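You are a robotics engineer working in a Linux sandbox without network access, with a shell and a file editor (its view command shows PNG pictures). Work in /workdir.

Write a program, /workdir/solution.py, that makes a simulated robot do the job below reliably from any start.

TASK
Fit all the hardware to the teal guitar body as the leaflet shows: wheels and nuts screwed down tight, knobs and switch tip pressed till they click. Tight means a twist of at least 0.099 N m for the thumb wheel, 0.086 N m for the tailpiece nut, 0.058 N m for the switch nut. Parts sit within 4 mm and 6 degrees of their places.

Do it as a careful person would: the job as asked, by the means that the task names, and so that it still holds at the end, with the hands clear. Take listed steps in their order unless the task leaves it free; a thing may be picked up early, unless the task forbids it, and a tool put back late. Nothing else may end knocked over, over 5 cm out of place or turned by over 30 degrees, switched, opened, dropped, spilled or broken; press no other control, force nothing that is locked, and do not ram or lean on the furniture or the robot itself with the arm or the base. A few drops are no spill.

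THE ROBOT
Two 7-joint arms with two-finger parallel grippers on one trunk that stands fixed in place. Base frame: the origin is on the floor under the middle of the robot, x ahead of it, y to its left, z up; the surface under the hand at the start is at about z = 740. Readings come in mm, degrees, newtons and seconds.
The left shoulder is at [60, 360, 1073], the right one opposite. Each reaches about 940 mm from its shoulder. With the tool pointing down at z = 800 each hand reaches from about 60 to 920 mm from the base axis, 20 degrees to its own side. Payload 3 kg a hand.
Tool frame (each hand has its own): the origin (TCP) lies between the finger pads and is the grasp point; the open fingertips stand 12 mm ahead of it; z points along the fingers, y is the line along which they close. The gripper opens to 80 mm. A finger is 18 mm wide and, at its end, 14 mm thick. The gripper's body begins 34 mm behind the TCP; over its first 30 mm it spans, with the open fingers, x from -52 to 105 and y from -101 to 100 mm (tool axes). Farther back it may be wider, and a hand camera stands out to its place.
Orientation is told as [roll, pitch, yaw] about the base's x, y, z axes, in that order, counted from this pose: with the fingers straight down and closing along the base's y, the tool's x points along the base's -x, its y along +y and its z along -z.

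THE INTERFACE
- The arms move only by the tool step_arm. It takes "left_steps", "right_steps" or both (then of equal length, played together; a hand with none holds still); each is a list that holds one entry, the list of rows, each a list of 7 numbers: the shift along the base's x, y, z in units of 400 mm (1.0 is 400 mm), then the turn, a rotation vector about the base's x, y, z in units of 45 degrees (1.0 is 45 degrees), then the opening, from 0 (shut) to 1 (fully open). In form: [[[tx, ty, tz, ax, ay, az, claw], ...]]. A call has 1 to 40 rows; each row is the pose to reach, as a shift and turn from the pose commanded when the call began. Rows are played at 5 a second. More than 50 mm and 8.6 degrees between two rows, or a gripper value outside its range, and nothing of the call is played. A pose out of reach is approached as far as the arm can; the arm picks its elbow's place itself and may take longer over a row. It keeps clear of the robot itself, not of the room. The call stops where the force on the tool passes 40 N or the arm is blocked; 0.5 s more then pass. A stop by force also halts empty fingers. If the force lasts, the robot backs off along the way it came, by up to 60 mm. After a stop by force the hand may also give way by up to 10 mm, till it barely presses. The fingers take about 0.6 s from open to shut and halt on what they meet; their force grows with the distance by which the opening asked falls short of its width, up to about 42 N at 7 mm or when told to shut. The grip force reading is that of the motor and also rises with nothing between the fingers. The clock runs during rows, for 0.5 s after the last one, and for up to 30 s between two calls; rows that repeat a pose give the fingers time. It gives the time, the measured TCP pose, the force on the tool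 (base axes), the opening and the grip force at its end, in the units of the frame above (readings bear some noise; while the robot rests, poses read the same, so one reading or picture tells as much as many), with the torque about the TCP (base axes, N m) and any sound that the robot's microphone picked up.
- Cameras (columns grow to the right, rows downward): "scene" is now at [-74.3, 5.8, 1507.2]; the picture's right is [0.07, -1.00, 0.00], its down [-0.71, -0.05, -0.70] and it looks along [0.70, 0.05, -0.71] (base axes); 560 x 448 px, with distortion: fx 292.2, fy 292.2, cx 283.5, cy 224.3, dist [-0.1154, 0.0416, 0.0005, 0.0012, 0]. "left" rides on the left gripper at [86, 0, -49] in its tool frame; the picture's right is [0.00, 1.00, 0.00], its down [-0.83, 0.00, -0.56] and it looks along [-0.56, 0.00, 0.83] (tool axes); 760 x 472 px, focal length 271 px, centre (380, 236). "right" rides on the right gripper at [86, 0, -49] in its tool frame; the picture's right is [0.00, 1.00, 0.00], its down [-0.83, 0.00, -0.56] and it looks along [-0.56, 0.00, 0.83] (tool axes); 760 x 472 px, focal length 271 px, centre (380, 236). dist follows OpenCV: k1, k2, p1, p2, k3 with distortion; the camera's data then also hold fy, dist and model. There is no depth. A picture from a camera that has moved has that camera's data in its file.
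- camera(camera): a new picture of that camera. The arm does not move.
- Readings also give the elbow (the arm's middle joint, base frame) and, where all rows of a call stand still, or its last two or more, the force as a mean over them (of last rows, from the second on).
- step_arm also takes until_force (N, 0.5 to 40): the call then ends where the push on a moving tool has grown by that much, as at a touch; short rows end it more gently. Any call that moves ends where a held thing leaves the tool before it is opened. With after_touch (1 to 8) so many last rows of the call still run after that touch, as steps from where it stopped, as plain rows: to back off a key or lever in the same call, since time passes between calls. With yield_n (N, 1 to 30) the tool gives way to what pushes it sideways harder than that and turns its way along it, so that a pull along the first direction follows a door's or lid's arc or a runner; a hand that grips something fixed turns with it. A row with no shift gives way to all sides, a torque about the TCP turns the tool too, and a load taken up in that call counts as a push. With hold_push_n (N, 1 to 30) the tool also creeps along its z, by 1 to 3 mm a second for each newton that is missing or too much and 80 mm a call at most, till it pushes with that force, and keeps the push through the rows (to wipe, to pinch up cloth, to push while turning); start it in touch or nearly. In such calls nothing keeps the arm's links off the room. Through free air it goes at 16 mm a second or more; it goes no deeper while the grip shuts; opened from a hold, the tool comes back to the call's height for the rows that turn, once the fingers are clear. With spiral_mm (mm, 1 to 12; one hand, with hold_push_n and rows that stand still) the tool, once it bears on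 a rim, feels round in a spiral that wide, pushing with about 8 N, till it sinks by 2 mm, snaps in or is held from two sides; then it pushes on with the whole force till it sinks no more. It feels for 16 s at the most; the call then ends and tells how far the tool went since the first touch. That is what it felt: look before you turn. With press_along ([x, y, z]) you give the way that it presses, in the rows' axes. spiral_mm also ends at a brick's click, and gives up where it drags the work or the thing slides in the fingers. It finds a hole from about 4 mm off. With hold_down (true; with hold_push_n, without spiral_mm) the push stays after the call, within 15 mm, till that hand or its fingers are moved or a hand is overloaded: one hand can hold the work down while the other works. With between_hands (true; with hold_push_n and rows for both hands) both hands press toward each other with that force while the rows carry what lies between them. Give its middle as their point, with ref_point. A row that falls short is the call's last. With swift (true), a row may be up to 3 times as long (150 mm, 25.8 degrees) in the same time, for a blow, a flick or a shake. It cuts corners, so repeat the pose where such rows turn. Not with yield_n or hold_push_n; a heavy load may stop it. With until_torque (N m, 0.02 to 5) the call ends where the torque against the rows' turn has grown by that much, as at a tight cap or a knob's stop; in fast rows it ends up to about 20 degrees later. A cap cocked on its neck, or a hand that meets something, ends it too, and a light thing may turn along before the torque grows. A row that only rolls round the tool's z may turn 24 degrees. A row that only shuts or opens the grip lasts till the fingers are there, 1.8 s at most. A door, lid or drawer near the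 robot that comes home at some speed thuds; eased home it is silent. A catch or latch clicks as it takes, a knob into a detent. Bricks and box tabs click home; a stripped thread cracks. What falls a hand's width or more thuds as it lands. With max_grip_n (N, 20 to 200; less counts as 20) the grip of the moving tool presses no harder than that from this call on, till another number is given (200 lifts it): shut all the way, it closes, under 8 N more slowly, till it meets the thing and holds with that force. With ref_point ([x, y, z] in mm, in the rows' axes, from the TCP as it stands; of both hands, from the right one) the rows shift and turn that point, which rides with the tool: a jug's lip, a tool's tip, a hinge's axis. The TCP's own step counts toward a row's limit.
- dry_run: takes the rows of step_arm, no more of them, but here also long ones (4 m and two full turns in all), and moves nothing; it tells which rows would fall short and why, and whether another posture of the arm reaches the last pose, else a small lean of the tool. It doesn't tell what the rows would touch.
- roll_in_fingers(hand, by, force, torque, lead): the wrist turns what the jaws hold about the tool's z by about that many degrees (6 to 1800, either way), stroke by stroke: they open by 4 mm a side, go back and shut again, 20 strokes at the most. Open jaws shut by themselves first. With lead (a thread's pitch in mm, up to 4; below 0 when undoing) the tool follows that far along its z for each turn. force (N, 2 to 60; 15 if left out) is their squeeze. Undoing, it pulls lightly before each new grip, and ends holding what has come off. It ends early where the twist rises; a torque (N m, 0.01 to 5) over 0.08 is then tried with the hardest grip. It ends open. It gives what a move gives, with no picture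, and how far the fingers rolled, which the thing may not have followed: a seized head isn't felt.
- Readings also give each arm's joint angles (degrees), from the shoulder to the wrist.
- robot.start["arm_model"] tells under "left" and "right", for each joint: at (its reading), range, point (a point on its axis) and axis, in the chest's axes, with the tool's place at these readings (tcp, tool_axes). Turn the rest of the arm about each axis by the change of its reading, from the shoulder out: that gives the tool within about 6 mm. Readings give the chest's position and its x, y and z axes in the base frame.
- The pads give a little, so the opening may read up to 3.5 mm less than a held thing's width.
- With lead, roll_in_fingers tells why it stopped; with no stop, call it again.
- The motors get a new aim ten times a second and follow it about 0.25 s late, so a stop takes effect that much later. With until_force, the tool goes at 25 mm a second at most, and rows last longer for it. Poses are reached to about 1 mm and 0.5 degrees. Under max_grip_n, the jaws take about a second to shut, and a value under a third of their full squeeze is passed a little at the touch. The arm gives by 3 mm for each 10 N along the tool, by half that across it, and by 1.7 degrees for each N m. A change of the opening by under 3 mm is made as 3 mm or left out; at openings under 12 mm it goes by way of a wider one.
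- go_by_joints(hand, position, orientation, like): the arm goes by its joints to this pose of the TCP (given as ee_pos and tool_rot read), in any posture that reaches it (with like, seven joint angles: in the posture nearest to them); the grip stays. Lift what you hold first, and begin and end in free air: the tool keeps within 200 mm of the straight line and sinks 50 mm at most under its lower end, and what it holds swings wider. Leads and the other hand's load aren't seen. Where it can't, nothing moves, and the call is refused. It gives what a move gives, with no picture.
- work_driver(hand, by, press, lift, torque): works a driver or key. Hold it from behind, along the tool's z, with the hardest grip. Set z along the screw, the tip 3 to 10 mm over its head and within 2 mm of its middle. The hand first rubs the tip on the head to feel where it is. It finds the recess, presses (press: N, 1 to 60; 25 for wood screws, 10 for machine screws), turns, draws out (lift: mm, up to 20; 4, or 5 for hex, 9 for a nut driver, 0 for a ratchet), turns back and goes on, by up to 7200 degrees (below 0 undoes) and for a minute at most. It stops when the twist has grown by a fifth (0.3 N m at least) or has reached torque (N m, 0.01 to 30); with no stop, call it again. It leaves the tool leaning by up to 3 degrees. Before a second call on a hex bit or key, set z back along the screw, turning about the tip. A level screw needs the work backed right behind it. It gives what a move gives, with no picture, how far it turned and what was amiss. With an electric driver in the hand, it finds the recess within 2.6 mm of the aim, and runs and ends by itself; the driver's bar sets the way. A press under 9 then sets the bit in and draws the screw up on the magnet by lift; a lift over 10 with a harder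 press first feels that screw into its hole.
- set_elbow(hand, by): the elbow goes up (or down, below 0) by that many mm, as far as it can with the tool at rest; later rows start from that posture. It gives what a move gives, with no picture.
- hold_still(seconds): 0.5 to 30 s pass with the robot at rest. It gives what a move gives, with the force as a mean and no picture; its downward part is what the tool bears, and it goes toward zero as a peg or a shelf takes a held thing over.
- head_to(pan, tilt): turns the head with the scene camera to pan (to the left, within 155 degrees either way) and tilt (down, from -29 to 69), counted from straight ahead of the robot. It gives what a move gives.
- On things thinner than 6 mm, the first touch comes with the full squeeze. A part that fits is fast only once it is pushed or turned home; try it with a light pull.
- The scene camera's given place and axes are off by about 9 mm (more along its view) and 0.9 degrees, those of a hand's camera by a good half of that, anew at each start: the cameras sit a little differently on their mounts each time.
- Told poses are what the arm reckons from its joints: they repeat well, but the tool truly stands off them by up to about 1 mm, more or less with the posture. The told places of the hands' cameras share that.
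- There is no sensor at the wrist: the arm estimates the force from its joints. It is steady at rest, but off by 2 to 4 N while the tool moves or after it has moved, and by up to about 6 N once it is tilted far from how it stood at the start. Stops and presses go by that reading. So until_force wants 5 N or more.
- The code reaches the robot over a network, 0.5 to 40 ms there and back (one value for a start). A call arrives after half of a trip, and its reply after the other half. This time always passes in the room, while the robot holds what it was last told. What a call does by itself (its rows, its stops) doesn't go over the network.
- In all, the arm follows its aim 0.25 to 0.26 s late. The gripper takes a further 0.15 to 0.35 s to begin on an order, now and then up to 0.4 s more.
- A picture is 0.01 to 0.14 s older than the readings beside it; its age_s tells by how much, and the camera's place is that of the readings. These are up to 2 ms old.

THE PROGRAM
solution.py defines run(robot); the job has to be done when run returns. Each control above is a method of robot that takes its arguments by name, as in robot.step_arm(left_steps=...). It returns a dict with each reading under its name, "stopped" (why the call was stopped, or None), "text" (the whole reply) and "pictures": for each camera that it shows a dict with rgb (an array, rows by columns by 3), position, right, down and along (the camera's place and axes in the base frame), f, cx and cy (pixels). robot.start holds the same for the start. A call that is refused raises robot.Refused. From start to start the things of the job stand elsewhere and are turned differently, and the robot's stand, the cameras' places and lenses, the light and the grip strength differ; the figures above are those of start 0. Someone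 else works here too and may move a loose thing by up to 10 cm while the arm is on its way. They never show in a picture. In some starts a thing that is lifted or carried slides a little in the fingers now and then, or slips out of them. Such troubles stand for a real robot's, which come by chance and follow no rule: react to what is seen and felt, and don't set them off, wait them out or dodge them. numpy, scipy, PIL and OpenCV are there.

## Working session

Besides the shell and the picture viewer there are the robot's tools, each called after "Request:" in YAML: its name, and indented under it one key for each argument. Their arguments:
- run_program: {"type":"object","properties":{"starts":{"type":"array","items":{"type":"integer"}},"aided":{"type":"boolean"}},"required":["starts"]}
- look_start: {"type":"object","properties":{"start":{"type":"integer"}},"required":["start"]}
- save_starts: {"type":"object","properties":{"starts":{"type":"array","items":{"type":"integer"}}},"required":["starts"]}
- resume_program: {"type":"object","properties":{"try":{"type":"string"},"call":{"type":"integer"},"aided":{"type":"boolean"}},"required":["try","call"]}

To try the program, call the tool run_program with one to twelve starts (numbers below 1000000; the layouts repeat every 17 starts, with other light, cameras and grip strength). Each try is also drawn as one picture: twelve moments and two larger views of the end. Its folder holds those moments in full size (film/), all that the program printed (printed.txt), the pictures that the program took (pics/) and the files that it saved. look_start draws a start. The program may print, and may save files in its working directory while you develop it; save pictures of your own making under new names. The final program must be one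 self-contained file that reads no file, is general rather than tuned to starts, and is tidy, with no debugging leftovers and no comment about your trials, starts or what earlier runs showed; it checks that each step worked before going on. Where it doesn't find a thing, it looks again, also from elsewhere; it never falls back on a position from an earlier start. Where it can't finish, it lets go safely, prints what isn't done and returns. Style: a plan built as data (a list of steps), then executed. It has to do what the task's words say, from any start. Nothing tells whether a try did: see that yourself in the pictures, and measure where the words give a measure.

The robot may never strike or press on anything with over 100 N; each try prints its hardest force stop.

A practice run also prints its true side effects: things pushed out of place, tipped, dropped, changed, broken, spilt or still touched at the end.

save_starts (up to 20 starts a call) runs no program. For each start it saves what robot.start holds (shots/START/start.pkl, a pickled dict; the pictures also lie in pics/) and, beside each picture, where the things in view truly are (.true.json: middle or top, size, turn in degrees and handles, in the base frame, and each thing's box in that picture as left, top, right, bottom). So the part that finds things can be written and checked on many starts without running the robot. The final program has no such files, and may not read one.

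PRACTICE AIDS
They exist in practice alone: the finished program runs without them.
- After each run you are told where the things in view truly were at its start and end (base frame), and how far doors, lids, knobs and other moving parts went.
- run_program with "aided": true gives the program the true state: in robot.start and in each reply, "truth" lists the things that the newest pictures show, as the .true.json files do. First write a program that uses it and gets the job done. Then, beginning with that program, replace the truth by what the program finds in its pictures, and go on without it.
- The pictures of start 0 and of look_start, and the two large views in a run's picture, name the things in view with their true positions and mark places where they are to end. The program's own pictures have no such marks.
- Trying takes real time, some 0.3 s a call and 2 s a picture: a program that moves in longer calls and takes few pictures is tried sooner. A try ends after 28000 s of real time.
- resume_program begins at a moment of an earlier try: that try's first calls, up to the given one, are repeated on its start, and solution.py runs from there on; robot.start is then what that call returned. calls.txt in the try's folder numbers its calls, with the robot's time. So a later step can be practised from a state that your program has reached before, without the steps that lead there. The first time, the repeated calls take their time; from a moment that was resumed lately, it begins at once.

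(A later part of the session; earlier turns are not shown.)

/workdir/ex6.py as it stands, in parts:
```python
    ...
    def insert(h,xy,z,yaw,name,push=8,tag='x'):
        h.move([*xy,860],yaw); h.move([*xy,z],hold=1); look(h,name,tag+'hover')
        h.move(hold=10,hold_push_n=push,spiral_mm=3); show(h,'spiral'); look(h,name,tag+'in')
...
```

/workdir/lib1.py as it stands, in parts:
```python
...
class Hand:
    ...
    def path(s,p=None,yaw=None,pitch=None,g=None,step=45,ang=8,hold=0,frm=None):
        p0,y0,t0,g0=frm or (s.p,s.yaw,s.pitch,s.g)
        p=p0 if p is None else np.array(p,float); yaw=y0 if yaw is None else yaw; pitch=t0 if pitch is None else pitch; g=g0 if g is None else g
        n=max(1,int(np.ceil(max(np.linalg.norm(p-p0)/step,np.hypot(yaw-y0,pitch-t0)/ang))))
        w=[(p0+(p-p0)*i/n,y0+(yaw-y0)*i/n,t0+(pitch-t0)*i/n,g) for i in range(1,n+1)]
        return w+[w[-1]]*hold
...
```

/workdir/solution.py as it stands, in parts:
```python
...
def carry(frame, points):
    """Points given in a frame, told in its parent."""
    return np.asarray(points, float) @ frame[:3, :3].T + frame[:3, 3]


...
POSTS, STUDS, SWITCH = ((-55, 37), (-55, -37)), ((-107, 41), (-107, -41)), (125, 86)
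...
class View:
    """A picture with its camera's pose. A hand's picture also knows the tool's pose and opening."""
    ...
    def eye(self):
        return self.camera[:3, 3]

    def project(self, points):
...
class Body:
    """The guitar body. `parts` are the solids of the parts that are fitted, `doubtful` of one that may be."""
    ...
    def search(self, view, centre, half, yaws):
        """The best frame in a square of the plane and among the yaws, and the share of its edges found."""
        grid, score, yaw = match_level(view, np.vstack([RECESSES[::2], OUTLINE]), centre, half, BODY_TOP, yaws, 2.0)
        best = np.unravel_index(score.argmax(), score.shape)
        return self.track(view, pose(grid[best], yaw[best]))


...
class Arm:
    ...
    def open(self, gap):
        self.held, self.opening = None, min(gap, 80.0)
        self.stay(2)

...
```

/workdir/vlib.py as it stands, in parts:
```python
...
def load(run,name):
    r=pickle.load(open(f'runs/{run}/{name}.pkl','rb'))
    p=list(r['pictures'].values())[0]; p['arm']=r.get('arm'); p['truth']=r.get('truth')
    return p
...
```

```bash
cd /workdir && cat chk31.py; ls runs | tail -15; ls runs/032_start78; head -30 runs/032_start78/calls.txt; cat pl.py
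```

```text
import numpy as np, glob, json, cv2
from solution import *
D={
59:((438,-27,-92),"gp 436 -104 781 88;r 440 -22 786 -92;bp 439 -21 781 88;r 437 -103 786 -92;br 442 33 800 -92;tp 444 85 791 -93;sr 522 -150 783;w 479 32 789;n 402 87 802;w 405 34 789;n 484 84 802;ck 345 15 793;ck 356 92 793;bk 317 60 793;bk 345 133 793"),
60:((550,8,-85),"gp 557 -69 781 95;r 557 -69 786 -85;bp 550 13 781 95;r 551 13 786 95;br 546 67 800 -85;tp 541 119 791 -85;sr 648 -104 783;n 582 123 802;w 582 71 789;n 500 115 802;ck 453 115 793;ck 452 37 793;bk 419 78 793;bk 437 154 793;sn 647 -104 788"),
61:((558,-17,-90),"gp 559 -94 781 90;r 559 -12 786 -90;bp 559 -12 781 90;r 560 -94 786 -90;br 559 42 800 90;tp 559 95 791 -90;sr 645 -138 783;n 518 95 802;w 596 43 789;n 600 95 802;ck 463 21 793;ck 471 99 793;bk 434 64 793;bk 459 139 793;sn 646 -137 788"),
62:((663,82,-90),"gp 664 5 781 -90;r 663 87 786 90;bp 664 87 781 90;r 664 5 786 90;br 664 143 800 90;tp 664 195 791 -90;sr 751 -37 783;w 701 142 789;n 623 194 802;w 627 142 789;n 705 194 802;ck 568 120 793;ck 576 198 793;bk 564 238 793;bk 539 163 793"),
63:((573,-3,-93),"gp 570 -80 781 -93;r 570 -80 786 -92;bp 574 1 781 -93;r 574 1 786 -93;br 576 56 800 -93;tp 579 109 791 87;sr 654 -128 783;n 539 111 802;w 614 55 789;n 621 106 802;ck 480 39 793;ck 492 117 793;bk 453 85 793;bk 482 158 793;sn 654 -127 788"),
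64:((449,-70,-89),"gp 451 -146 781 -88;r 450 -65 786 91;bp 450 -65 781 -88;r 452 -146 786 -88;br 448 -9 800 -89;tp 448 42 791 91;sr 539 -189 783;w 412 -11 789;n 407 41 802;w 486 -9 789;n 489 43 802;ck 354 -34 793;ck 359 44 793;bk 346 84 793;bk 323 9 793"),
65:((515,-68,-90),"gp 515 -145 781 89;r 516 -145 786 -90;bp 515 -64 781 -90;r 515 -63 786 -90;br 515 -9 800 -90;tp 516 44 791 -90;sr 602 -188 783;w 478 -9 789;n 474 43 802;w 552 -8 789;n 556 44 802;ck 419 -31 793;ck 427 47 793;bk 390 13 793;bk 415 87 793"),
66:((617,-65,-91),"gp 618 -142 781 -91;r 617 -141 786 -91;bp 618 -59 781 89;r 619 -59 786 89;br 620 -4 800 -91;tp 620 47 791 -91;sr 702 -185 783;w 582 -5 789;n 660 47 802;w 656 -5 789;n 578 47 802;ck 523 -26 793;ck 531 52 793;bk 520 92 793;bk 494 18 793"),
67:((515,-89,-90),"gp 518 -166 781 -90;r 517 -166 786 -89;bp 516 -84 781 91;r 517 -84 786 90;br 517 -29 800 90;tp 515 23 791 91;sr 604 -209 783;w 479 -29 789;n 556 23 802;w 553 -29 789;n 474 22 802;ck 420 -52 793;ck 427 26 793;bk 415 66 793;bk 391 -8 793"),
68:((619,80,89),"gp 618 157 781 -91;r 619 75 786 90;bp 618 75 781 90;r 619 157 786 90;br 618 21 800 -91;tp 618 -31 791 89;sr 534 202 783;w 581 21 789;n 576 -31 802;w 655 20 789;n 658 -32 802;ck 714 42 793;ck 705 -36 793;bk 717 -76 793;bk 743 -3 793"),
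69:((652,75,-87),"gp 656 -2 781 -87;r 652 80 786 -87;bp 652 80 781 -87;r 657 -2 786 -87;br 650 135 800 -87;tp 647 187 791 -87;sr 746 -41 783;w 613 132 789;n 606 184 802;w 686 136 789;n 688 189 802;ck 555 107 793;ck 558 185 793;bk 523 149 793;bk 544 225 793"),
70:((458,-16,-90),"gp 458 -93 781 -90;r 459 -10 786 -90;bp 459 -10 781 90;r 458 -92 786 -90;br 458 44 800 -90;tp 459 96 791 90;sr 545 -136 783;w 422 44 789;n 500 96 802;w 496 44 789;n 418 96 802;ck 363 22 793;ck 371 100 793;bk 359 140 793;bk 334 65 793")}
K=dict(gp=GOLD_PICKUP,bp=BLACK_PICKUP,r=PICKUP_RING,br=BRIDGE,tp=TAILPIECE,sr=SWITCH_RING,w=WHEEL,n=TAILPIECE_NUT,ck=CREAM_KNOB,bk=BLACK_KNOB,sn=SWITCH_NUT)
tiles=[];tips=[]
for k,((x,y,h),s) in D.items():
    F=pose((x,y,782),h)@pose((-4.6,1,0)); worst=0; wy=0
    for e in s.split(';'):
        n,*v=e.split(); v=list(map(float,v)); p=within(F,v[:3])
        worst=max(worst,min(apart(p,st.place) for st in PLAN if st.kind is K[n]))
        if len(v)>3: wy=max(wy,abs(wrap(v[3]-h,180)))
    print(k,'worst offset',round(worst,1),'worst yaw',wy)
    fs=sorted(glob.glob(f'runs/031_start{k}/pics/*_right.png')+glob.glob(f'runs/031_start{k}/pics/*_left.png'),key=lambda f:int(f.split('/')[-1].split('_')[0]))
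    def crop(f,pt,r,n):
        j=json.load(open(f[:-3]+'json')); j['rgb']=im=cv2.imread(f); u,v=View(j).project(carry(F,pt))
        return cv2.resize(cv2.getRectSubPix(im,(2*r,2*r),(float(u),float(v))),(n,n),interpolation=cv2.INTER_CUBIC)
    t=cv2.resize(cv2.imread(fs[-1]),(570,354)); cv2.putText(t,str(k),(5,25),0,0.9,(0,255,255),2); tiles.append(t)
    best=min(fs[-14:],key=lambda f:np.linalg.norm(np.array(json.load(open(f[:-3]+'json'))['position'])-carry(F,(*SWITCH,25)))-0.01*fs.index(f))
    cands=[f for f in fs[-60:] if np.linalg.norm(np.array(json.load(open(f[:-3]+'json'))['position'])-carry(F,(*SWITCH,25)))<130]
    t=crop(cands[-1],(*SWITCH,18),70,300); cv2.putText(t,str(k),(5,25),0,0.9,(0,255,255),2); tips.append(t)
cv2.imwrite('v/end31.png',np.vstack([np.hstack(tiles[i:i+3]) for i in range(0,12,3)]))
cv2.imwrite('v/tip31.png',np.vstack([np.hstack(tips[i:i+4]) for i in range(0,12,4)]))
031_start68
031_start69
031_start70
032_start71
032_start72
032_start73
032_start74
032_start75
032_start76
032_start77
032_start78
032_start79
032_start80
032_start81
032_start82
calls.txt
film
film.png
pics
printed.txt
solution.py
1 0.0 s dry_run
2 4.1 s step_arm
3 4.1 s dry_run
4 6.4 s step_arm
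5 7.5 s head_to
6 7.5 s camera
7 7.6 s dry_run
8 12.4 s step_arm
9 13.9 s step_arm
10 13.9 s camera
11 13.9 s dry_run
12 16.9 s step_arm
13 17.6 s step_arm
14 17.6 s camera
15 18.3 s dry_run
16 22.4 s step_arm
17 22.4 s dry_run
18 27.3 s step_arm
19 28.7 s step_arm
20 28.8 s camera
21 28.8 s dry_run
22 31.7 s step_arm
23 32.4 s step_arm
24 32.4 s camera
25 33.1 s dry_run
26 36.0 s step_arm
27 36.8 s step_arm
28 36.8 s camera
29 36.8 s dry_run
30 38.7 s step_arm
# pl.py run first last : list the pictures with call number, time and camera place
import sys,glob,json,numpy as np
def pics(run):
    T={int(l.split()[0]):float(l.split()[1]) for l in open(f'runs/{run}/calls.txt')}
    cams=[int(l.split()[0]) for l in open(f'runs/{run}/calls.txt') if 'camera' in l]
    fs=sorted((f for f in glob.glob(f'runs/{run}/pics/*.png') if 'scene' not in f and '/000_' not in f),key=lambda f:int(f.split('/')[-1].split('_')[0]))
    return fs,T
if __name__=='__main__':
    fs,T=pics(sys.argv[1])
    for i,f in list(enumerate(fs))[int(sys.argv[2]):int(sys.argv[3])]:
        j=json.load(open(f[:-3]+'json')); print(i,f.split('/')[-1],np.round(j['position']).astype(int).tolist(),end=' | ')
```

```bash
cd /workdir && for d in runs/032_*; do echo == $d; grep -n -i "force\b.*stop\|stopped\|40 N" $d/calls.txt | head -5; done | cut -c1-260 | head -60
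```

```text
== runs/032_start71
== runs/032_start72
== runs/032_start73
== runs/032_start74
== runs/032_start75
== runs/032_start76
== runs/032_start77
== runs/032_start78
== runs/032_start79
== runs/032_start80
== runs/032_start81
== runs/032_start82
```

```bash
cd /workdir && for k in 71 74 78 80; do echo == $k; cat runs/032_start$k/printed.txt | cut -c1-220; done; cat runs/032_start78/pics/$(ls runs/032_start78/pics | grep json | sed -n 100p)
```

```text
== 71
thumb wheel: tight at 0.23 N m, with a full grip
thumb wheel: tight at 0.22 N m, with a full grip
tailpiece nut: tight at 0.18 N m, with a full grip
tailpiece nut: tight at 0.23 N m, with a full grip
switch nut: tight at 0.19 N m, with a full grip
All the hardware is fitted.
== 74
thumb wheel: tight at 0.20 N m, with a firm grip
thumb wheel: tight at 0.21 N m, with a full grip
tailpiece nut: tight at 0.20 N m, with a firm grip
tailpiece nut: the tailpiece nut has left the fingers; looking again
tailpiece nut: the tailpiece nut does not take its thread; looking again
tailpiece nut: something lies where a part was to be put down; looking again
tailpiece nut: the tailpiece nut has left the fingers; looking again
tailpiece nut: the tailpiece nut does not take its thread; looking again
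tailpiece nut: no way is clear for the right hand; looking again
tailpiece nut: no way is clear for the right hand; looking again
tailpiece nut: no way is clear for the right hand; looking again
Stopping: the tailpiece nut could not be fitted.
Not done: tailpiece nut, black pickup, gold pickup, pickup ring, pickup ring, switch ring, switch nut, switch tip, cream knob, cream knob, black knob, black knob
== 78
thumb wheel: tight at 0.24 N m, with a full grip
thumb wheel: tight at 0.19 N m, with a full grip
bridge: the bridge could not be picked up; looking again
bridge: the bridge has left the fingers; looking again
tailpiece nut: tight at 0.22 N m, with a full grip
tailpiece nut: tight at 0.20 N m, with a full grip
pickup ring: the pickup ring has left the fingers; looking again
switch nut: tight at 0.14 N m, with a firm grip
switch tip: the switch tip has left the fingers; looking again
cream knob: the cream knob has left the fingers; looking again
All the hardware is fitted.
== 80
thumb wheel: tight at 0.23 N m, with a full grip
thumb wheel: tight at 0.18 N m, with a firm grip
tailpiece nut: tight at 0.17 N m, with a full grip
tailpiece nut: tight at 0.18 N m, with a full grip
switch nut: tight at 0.21 N m, with a full grip
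switch tip: the switch tip did not click; looking again
All the hardware is fitted.
{"position": [460.9, 77.9, 969.6], "right": [0.0075, 1.0, 0.0026], "down": [0.9873, -0.0078, 0.1588], "along": [0.1588, 0.0014, -0.9873], "f": 270.6, "cx": 380.0, "cy": 236.0, "age_s": 0.036}
```

```bash
cd /workdir && cat > /tmp/m32.py <<'E'
import numpy as np, glob, json, cv2, sys
sys.path.insert(0,'/workdir')
tiles=[]
for k in range(71,83):
    fs=sorted(glob.glob(f'runs/032_start{k}/pics/*_right.png')+glob.glob(f'runs/032_start{k}/pics/*_left.png'),key=lambda f:int(f.split('/')[-1].split('_')[0]))
    t=cv2.resize(cv2.imread(fs[-1]),(570,354)); cv2.putText(t,str(k),(5,25),0,0.9,(0,255,255),2); tiles.append(t)
cv2.imwrite('v/end32.png',np.vstack([np.hstack(tiles[i:i+3]) for i in range(0,12,3)]))
E
python3 /tmp/m32.py; ls runs/032_start78/film; cat src/20_model.py | sed -n 60,200p
```

```text
00_0s.png
01_48s.png
02_145s.png
03_230s.png
04_443s.png
05_692s.png
06_979s.png
07_1219s.png
08_1668s.png
09_2059s.png
10_2684s.png
11_2921s.png


def smooth_contour():
    run_length = np.r_[0, np.cumsum(np.linalg.norm(np.diff(CONTOUR, axis=0), axis=1))]
    spline, stations = CubicSpline(run_length, np.c_[CONTOUR, np.full(len(CONTOUR), -1.6)]), np.arange(0, run_length[-1], 7)
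    return np.hstack([spline(stations), spline(stations, 1)])


OUTLINE = smooth_contour()
OFF_OUTLINE = np.array([[-cv2.pointPolygonTest(OUTLINE[:, :2].astype(np.float32), (x, y), True)
                         for y in range(-300, 301, 4)] for x in range(-300, 301, 4)])

# The leaflet's frame lies on the table under the middle of its lower edge. It leans back by 30 degrees.
LEAFLET_FACE = pose((0, 0, 6), pitch=30)
LEAFLET_EDGES = moved(LEAFLET_FACE, np.vstack(
    [line((0, -202, z), (0, 202, z), 12) for z in (0, 96, 183, 271, 297)]
    + [line((0, y, z), (0, y, 271), 8) for y, z in ((-210, 0), (-101, 96), (0, 8), (101, 96), (210, 0))]))

# The ways a colour may look, as bounds on log ratios to the surroundings. Gold tops may glare white.
COLOURS = {
    'black': [{'darkest': (-9, -0.45), 'warmth': (-9, 0.15)}],
    'gold': [{'warmth': (0.3, 9), 'redness': (-9, 0.25)},
             {'top': (0.25, 9), 'darkest': (-0.45, 9), 'top warmth': (-9, 0.05)}],
    'cream': [{'top': (0.12, 9), 'warmth': (-9, 0.27)}],
    'chrome': [{'top': (-0.45, 9), 'warmth': (-9, 0.17)}],
    'orange': [{'redness': (0.38, 9)}]}


ON_END = -1


@functools.lru_cache(maxsize=None)
def tipped(tilt):
    """The turn that tips a part about its y by that angle, or stands it on its end."""
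    return nudge((0, 0, 0, 90, 0, 0) if tilt == ON_END else (0, 0, 0, 0, tilt, 0))


@dataclass(frozen=True, eq=False)
class Kind:
    """A kind of part. Its frame lies in the middle of its underside, with y along its length.

    `hold` is the TCP's height over its underside, `stand` the height of the stand that it may
    lie on, and `tilt` the way it is laid out: upright (0), on its side (90), upside down (180) or ON_END.
    `spots` (x, y, z, radius) are a blind hole, poles or saddles, which tell its top from its underside.
    `slants` are further tilts at which it can come to rest.
    """
    name: str
    solid: Solid
    colour: str
    hold: float = 13.0
    stand: float = 0.0
    tilt: int = 0
    spots: tuple = ()
    slants: tuple = ()

    @property
    def long(self):
        """Whether it is too long to go between the fingers lengthwise."""
        return self.solid.size[-2] > 72

    @property
    def may_tip(self):
        """Whether it can come to lie on its side, and be righted from there."""
        return not self.solid.window and self.solid.height > 4

    def extent(self, tilt):
        """Its size along x, y and z when it lies that way."""
        return np.abs(tipped(tilt)[:3, :3]) @ self.solid.half * 2

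    def rest(self, tilt):
        """Its frame when it lies that way, in the level frame under its middle."""
        return pose((0, 0, self.extent(tilt)[2] / 2)) @ tipped(tilt) @ pose((0, 0, -self.solid.height / 2))

    def lying(self, tilt, at=(0, 0, 0), yaw=0.0):
        return Part(self, pose(at, yaw) @ self.rest(tilt), tilt)


def pierced(size, radius, places=((0, 0),), **shape):
    return Solid(size, marks=[circle(x, y, size[-1], radius) for x, y in places], **shape)


POLES = list(itertools.product((-9, 9), np.linspace(-25, 25, 6)))
POLE_SPOTS = tuple((x, y, 30, 2.4) for x, y in POLES)
SADDLES = tuple((0, y, 11.5, 3.4) for y in np.linspace(-26, 26, 6))
KNOB = Solid((24.5, 16), shoulder=7, inset=1.1)
TAILPIECE = Kind('tailpiece', pierced((17.8, 103.7, 11.8), 4.75, ((0, -41), (0, 41))), 'gold')
BRIDGE = Kind('bridge', pierced((14, 91.7, 9.5), 3.2, ((0, -37), (0, 37)), through=True), 'gold',
              spots=SADDLES, slants=(141,))
BLACK_PICKUP = Kind('black pickup', pierced((37.3, 69.3, 30), 2.4, POLES, shoulder=29, inset=0.8), 'black', 31,
                    spots=POLE_SPOTS)
GOLD_PICKUP = Kind('gold pickup', Solid((37.3, 69.3, 30), shoulder=29, inset=0.8), 'gold', 31, spots=POLE_SPOTS)
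PICKUP_RING = Kind('pickup ring', Solid((49.3, 89.3, 8), window=(40, 72)), 'cream', 14.5)
WHEEL = Kind('thumb wheel', pierced((21.6, 8), 2.8), 'gold')
TAILPIECE_NUT = Kind('tailpiece nut', pierced((21.6, 10.7), 4.3), 'black')
SWITCH_RING = Kind('switch ring', pierced((36, 2), 6.55), 'cream', 8, stand=18)
SWITCH_NUT = Kind('switch nut', pierced((20, 8), 6.2), 'chrome')
SWITCH_TIP = Kind('switch tip', Solid((12, 18), shoulder=14.5, inset=2), 'orange', tilt=90, spots=((0, 0, 0, 2.1),))
CREAM_KNOB = Kind('cream knob', KNOB, 'cream', 16, spots=((0, 0, 0, 3.1),))
BLACK_KNOB = Kind('black knob', KNOB, 'black', 16, spots=((0, 0, 0, 3.1),))
KINDS = (TAILPIECE, BRIDGE, BLACK_PICKUP, GOLD_PICKUP, PICKUP_RING, WHEEL, TAILPIECE_NUT, SWITCH_RING,
         SWITCH_NUT, SWITCH_TIP, CREAM_KNOB, BLACK_KNOB)


@dataclass(frozen=True, eq=False)
class Step:
    """Puts a part at its place on the body, and screws or presses it home if that is asked.

    The heights are of the part's underside over the body's top: where it meets what it goes
    over or into (`entry`), where it comes to rest by itself (`start`) and where it is home (`seat`).
    """
    kind: Kind
    place: tuple
    entry: float
    start: float
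    seat: float
    finish: str = 'rest'
    lead: float = 0.0
    tight: float = 0.0

    def frame(self, height, yaw=0.0):
        return pose((*self.place, height), yaw)


PLAN = [
    Step(TAILPIECE, (-107, 0), 24, 3, 3),
    *(Step(WHEEL, post, 26, 7.4, 2.5, 'screw', lead=0.8, tight=0.099) for post in POSTS),
    Step(BRIDGE, (-55, 0), 26, 10.5, 10.5),
    *(Step(TAILPIECE_NUT, stud, 24, 22.2, 14.7, 'screw', lead=1.25, tight=0.086) for stud in STUDS),
    Step(BLACK_PICKUP, (0, 0), 0, -16, -16),
    Step(GOLD_PICKUP, (82, 0), 0, -16, -16),
    Step(PICKUP_RING, (0, 0), 14, 0, 0),
    Step(PICKUP_RING, (82, 0), 14, 0, 0),
    Step(SWITCH_RING, SWITCH, 11, 0, 0),
    Step(SWITCH_NUT, SWITCH, 11, 8, 2, 'screw', lead=1.0, tight=0.058),
    Step(SWITCH_TIP, SWITCH, 28, 23.5, 16.5, 'press'),
    *(Step(CREAM_KNOB, shaft, 15, 4.5, 3, 'press') for shaft in INNER_SHAFTS),
    *(Step(BLACK_KNOB, shaft, 15, 4.5, 3, 'press') for shaft in OUTER_SHAFTS)]
```

View /workdir/v/end32.png

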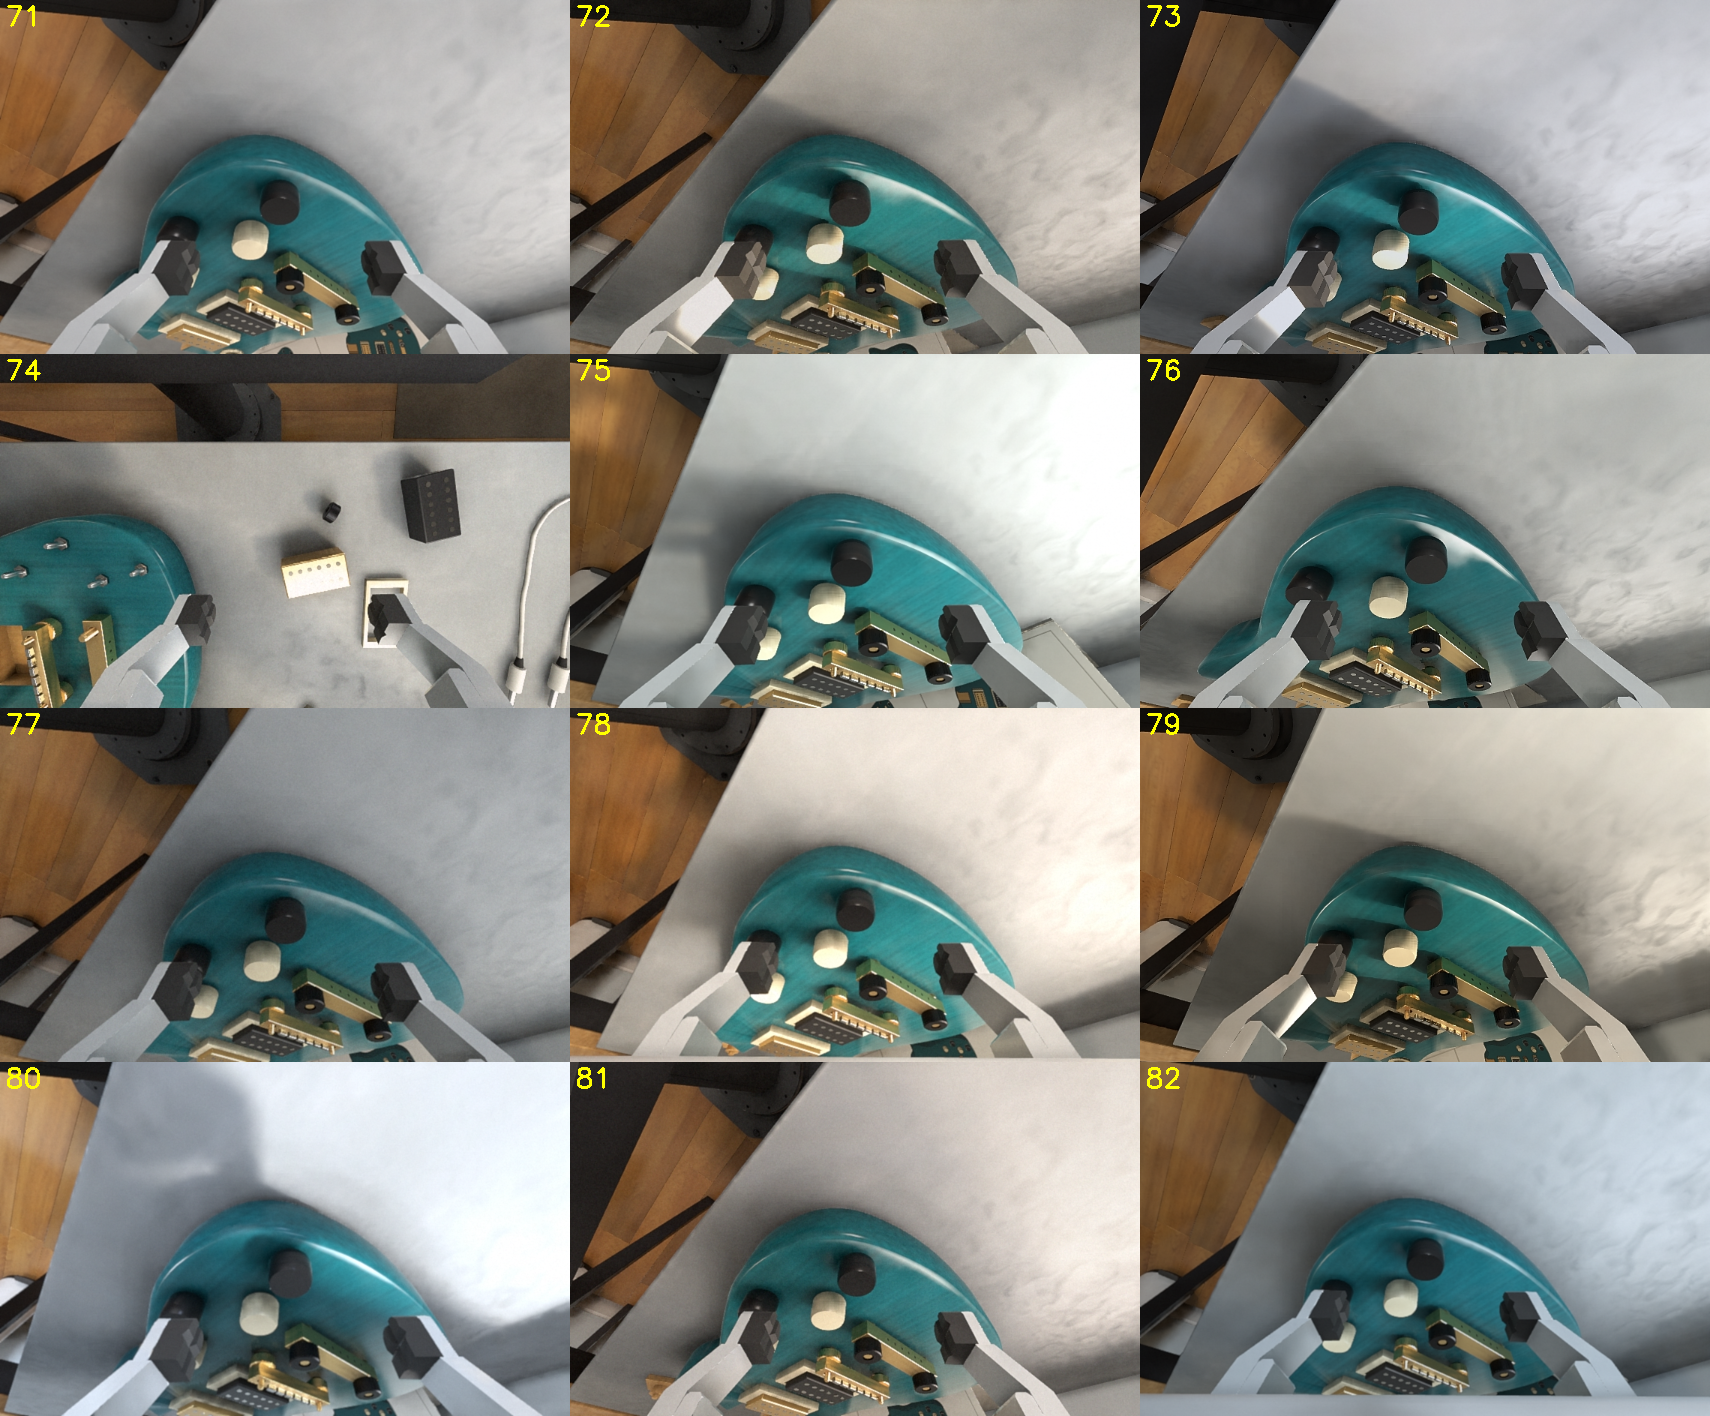

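```bash
cd /workdir && cat > /tmp/m32.py <<'E'
import numpy as np, glob, json, cv2, sys
sys.path.insert(0,'/workdir')
RUN=sys.argv[1]; ks=range(int(sys.argv[2]),int(sys.argv[2])+12)
tiles=[]
for k in ks:
    fs=sorted(glob.glob(f'runs/{RUN}_start{k}/pics/*_right.png')+glob.glob(f'runs/{RUN}_start{k}/pics/*_left.png'),key=lambda f:int(f.split('/')[-1].split('_')[0]))
    t=np.zeros((300,300,3),np.uint8); name=''
    for f in fs[::-1][:90]:
        im=cv2.imread(f); h=cv2.cvtColor(cv2.GaussianBlur(im,(5,5),0),cv2.COLOR_BGR2HSV)
        m=((h[...,0]>7)&(h[...,0]<22)&(h[...,1]>150)&(h[...,2]>150)).astype(np.uint8)
        m[:200]=0; m[380:]=0; m[:,:335]=0; m[:,425:]=0
        teal=((h[...,0]>80)&(h[...,0]<105)&(h[...,1]>90))[200:420,280:480].mean()
        if m.sum()>200 and teal>0.3:
            v,u=np.argwhere(m).mean(0)
            t=cv2.resize(cv2.getRectSubPix(im,(130,130),(float(u),float(v)+10)),(300,300),interpolation=cv2.INTER_CUBIC); name=f.split('/')[-1]; break
    cv2.putText(t,f'{k} {name[:4]}/{len(fs)}',(5,25),0,0.7,(0,255,255),2); tiles.append(t)
cv2.imwrite('v/tip32.png',np.vstack([np.hstack(tiles[i:i+4]) for i in range(0,12,4)]))
E
python3 /tmp/m32.py 032 71
```

```text
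(no output)
```

View /workdir/v/tip32.png

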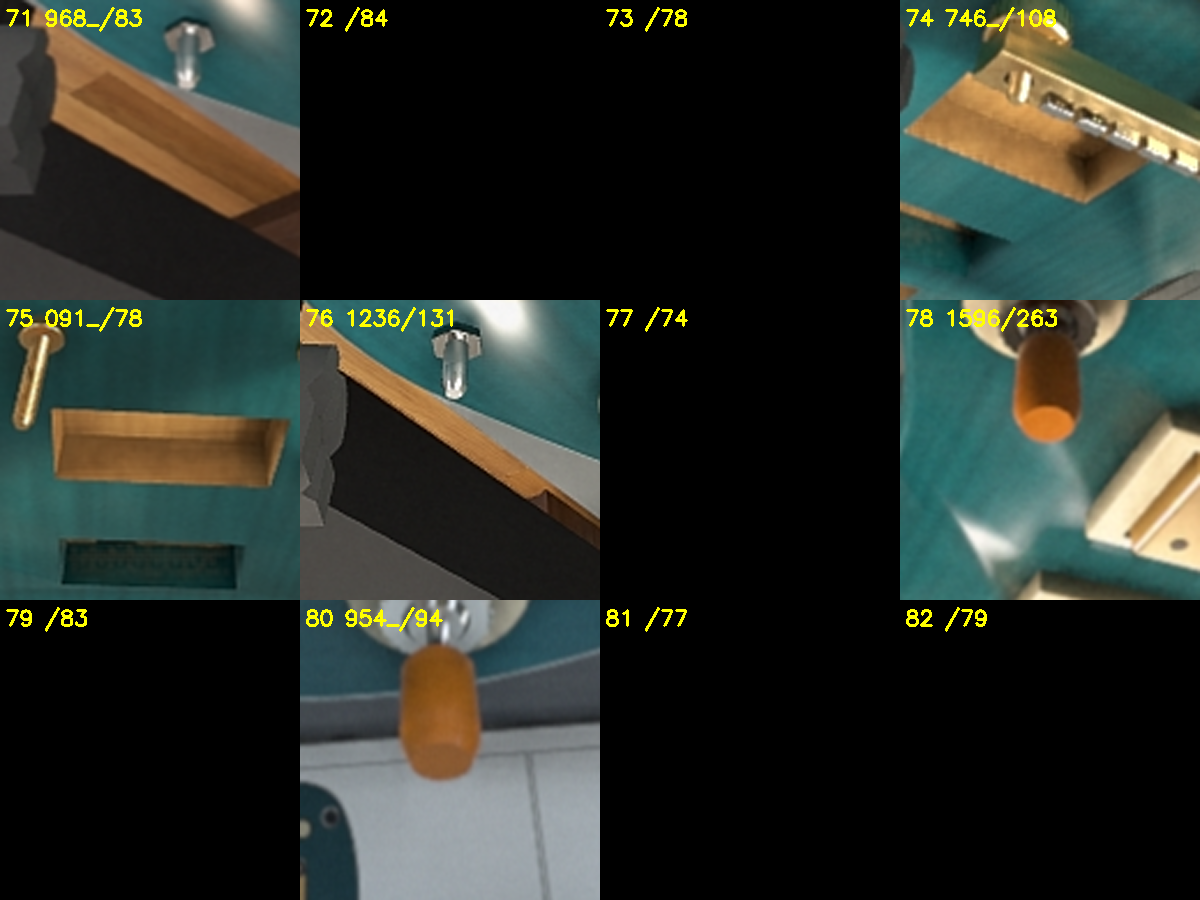

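```bash
cd /workdir && cat > tips.py <<'E'
import numpy as np, glob, json, cv2, sys
from solution import *
from multiprocessing import Pool
RUN=sys.argv[1]; ks=range(int(sys.argv[2]),int(sys.argv[2])+12)
def V(f):
    j=json.load(open(f[:-3]+'json')); j['rgb']=cv2.imread(f)[...,::-1].copy(); return View(j)
def one(k):
    fs=sorted(glob.glob(f'runs/{RUN}_start{k}/pics/*_right.png')+glob.glob(f'runs/{RUN}_start{k}/pics/*_left.png'),key=lambda f:int(f.split('/')[-1].split('_')[0]))
    fs=[f for f in fs if '/000_' not in f]
    v=V(fs[0]); b=Body(None); F,sh=b.search(v,v.eye[:2]+(85,0),90,range(0,360,3))
    P=lambda f:np.array(json.load(open(f[:-3]+'json'))['position'])
    c=[f for f in fs[-60:] if np.linalg.norm(P(f)-carry(F,(*SWITCH,25)))<135]
    if not c: return np.zeros((300,300,3),np.uint8)
    u,w=V(c[-1]).project(carry(F,(*SWITCH,18)))
    t=cv2.resize(cv2.getRectSubPix(cv2.imread(c[-1]),(140,140),(float(u),float(w))),(300,300),interpolation=cv2.INTER_CUBIC)
    cv2.putText(t,str(k),(5,25),0,0.9,(0,255,255),2); return t
if __name__=='__main__':
    tiles=Pool(4).map(one,ks)
    cv2.imwrite('v/tips.png',np.vstack([np.hstack(tiles[i:i+4]) for i in range(0,12,4)]))
E
time python3 tips.py 032 71
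```

```text
real	0m3.785s
user	0m6.418s
sys	0m0.291s
```

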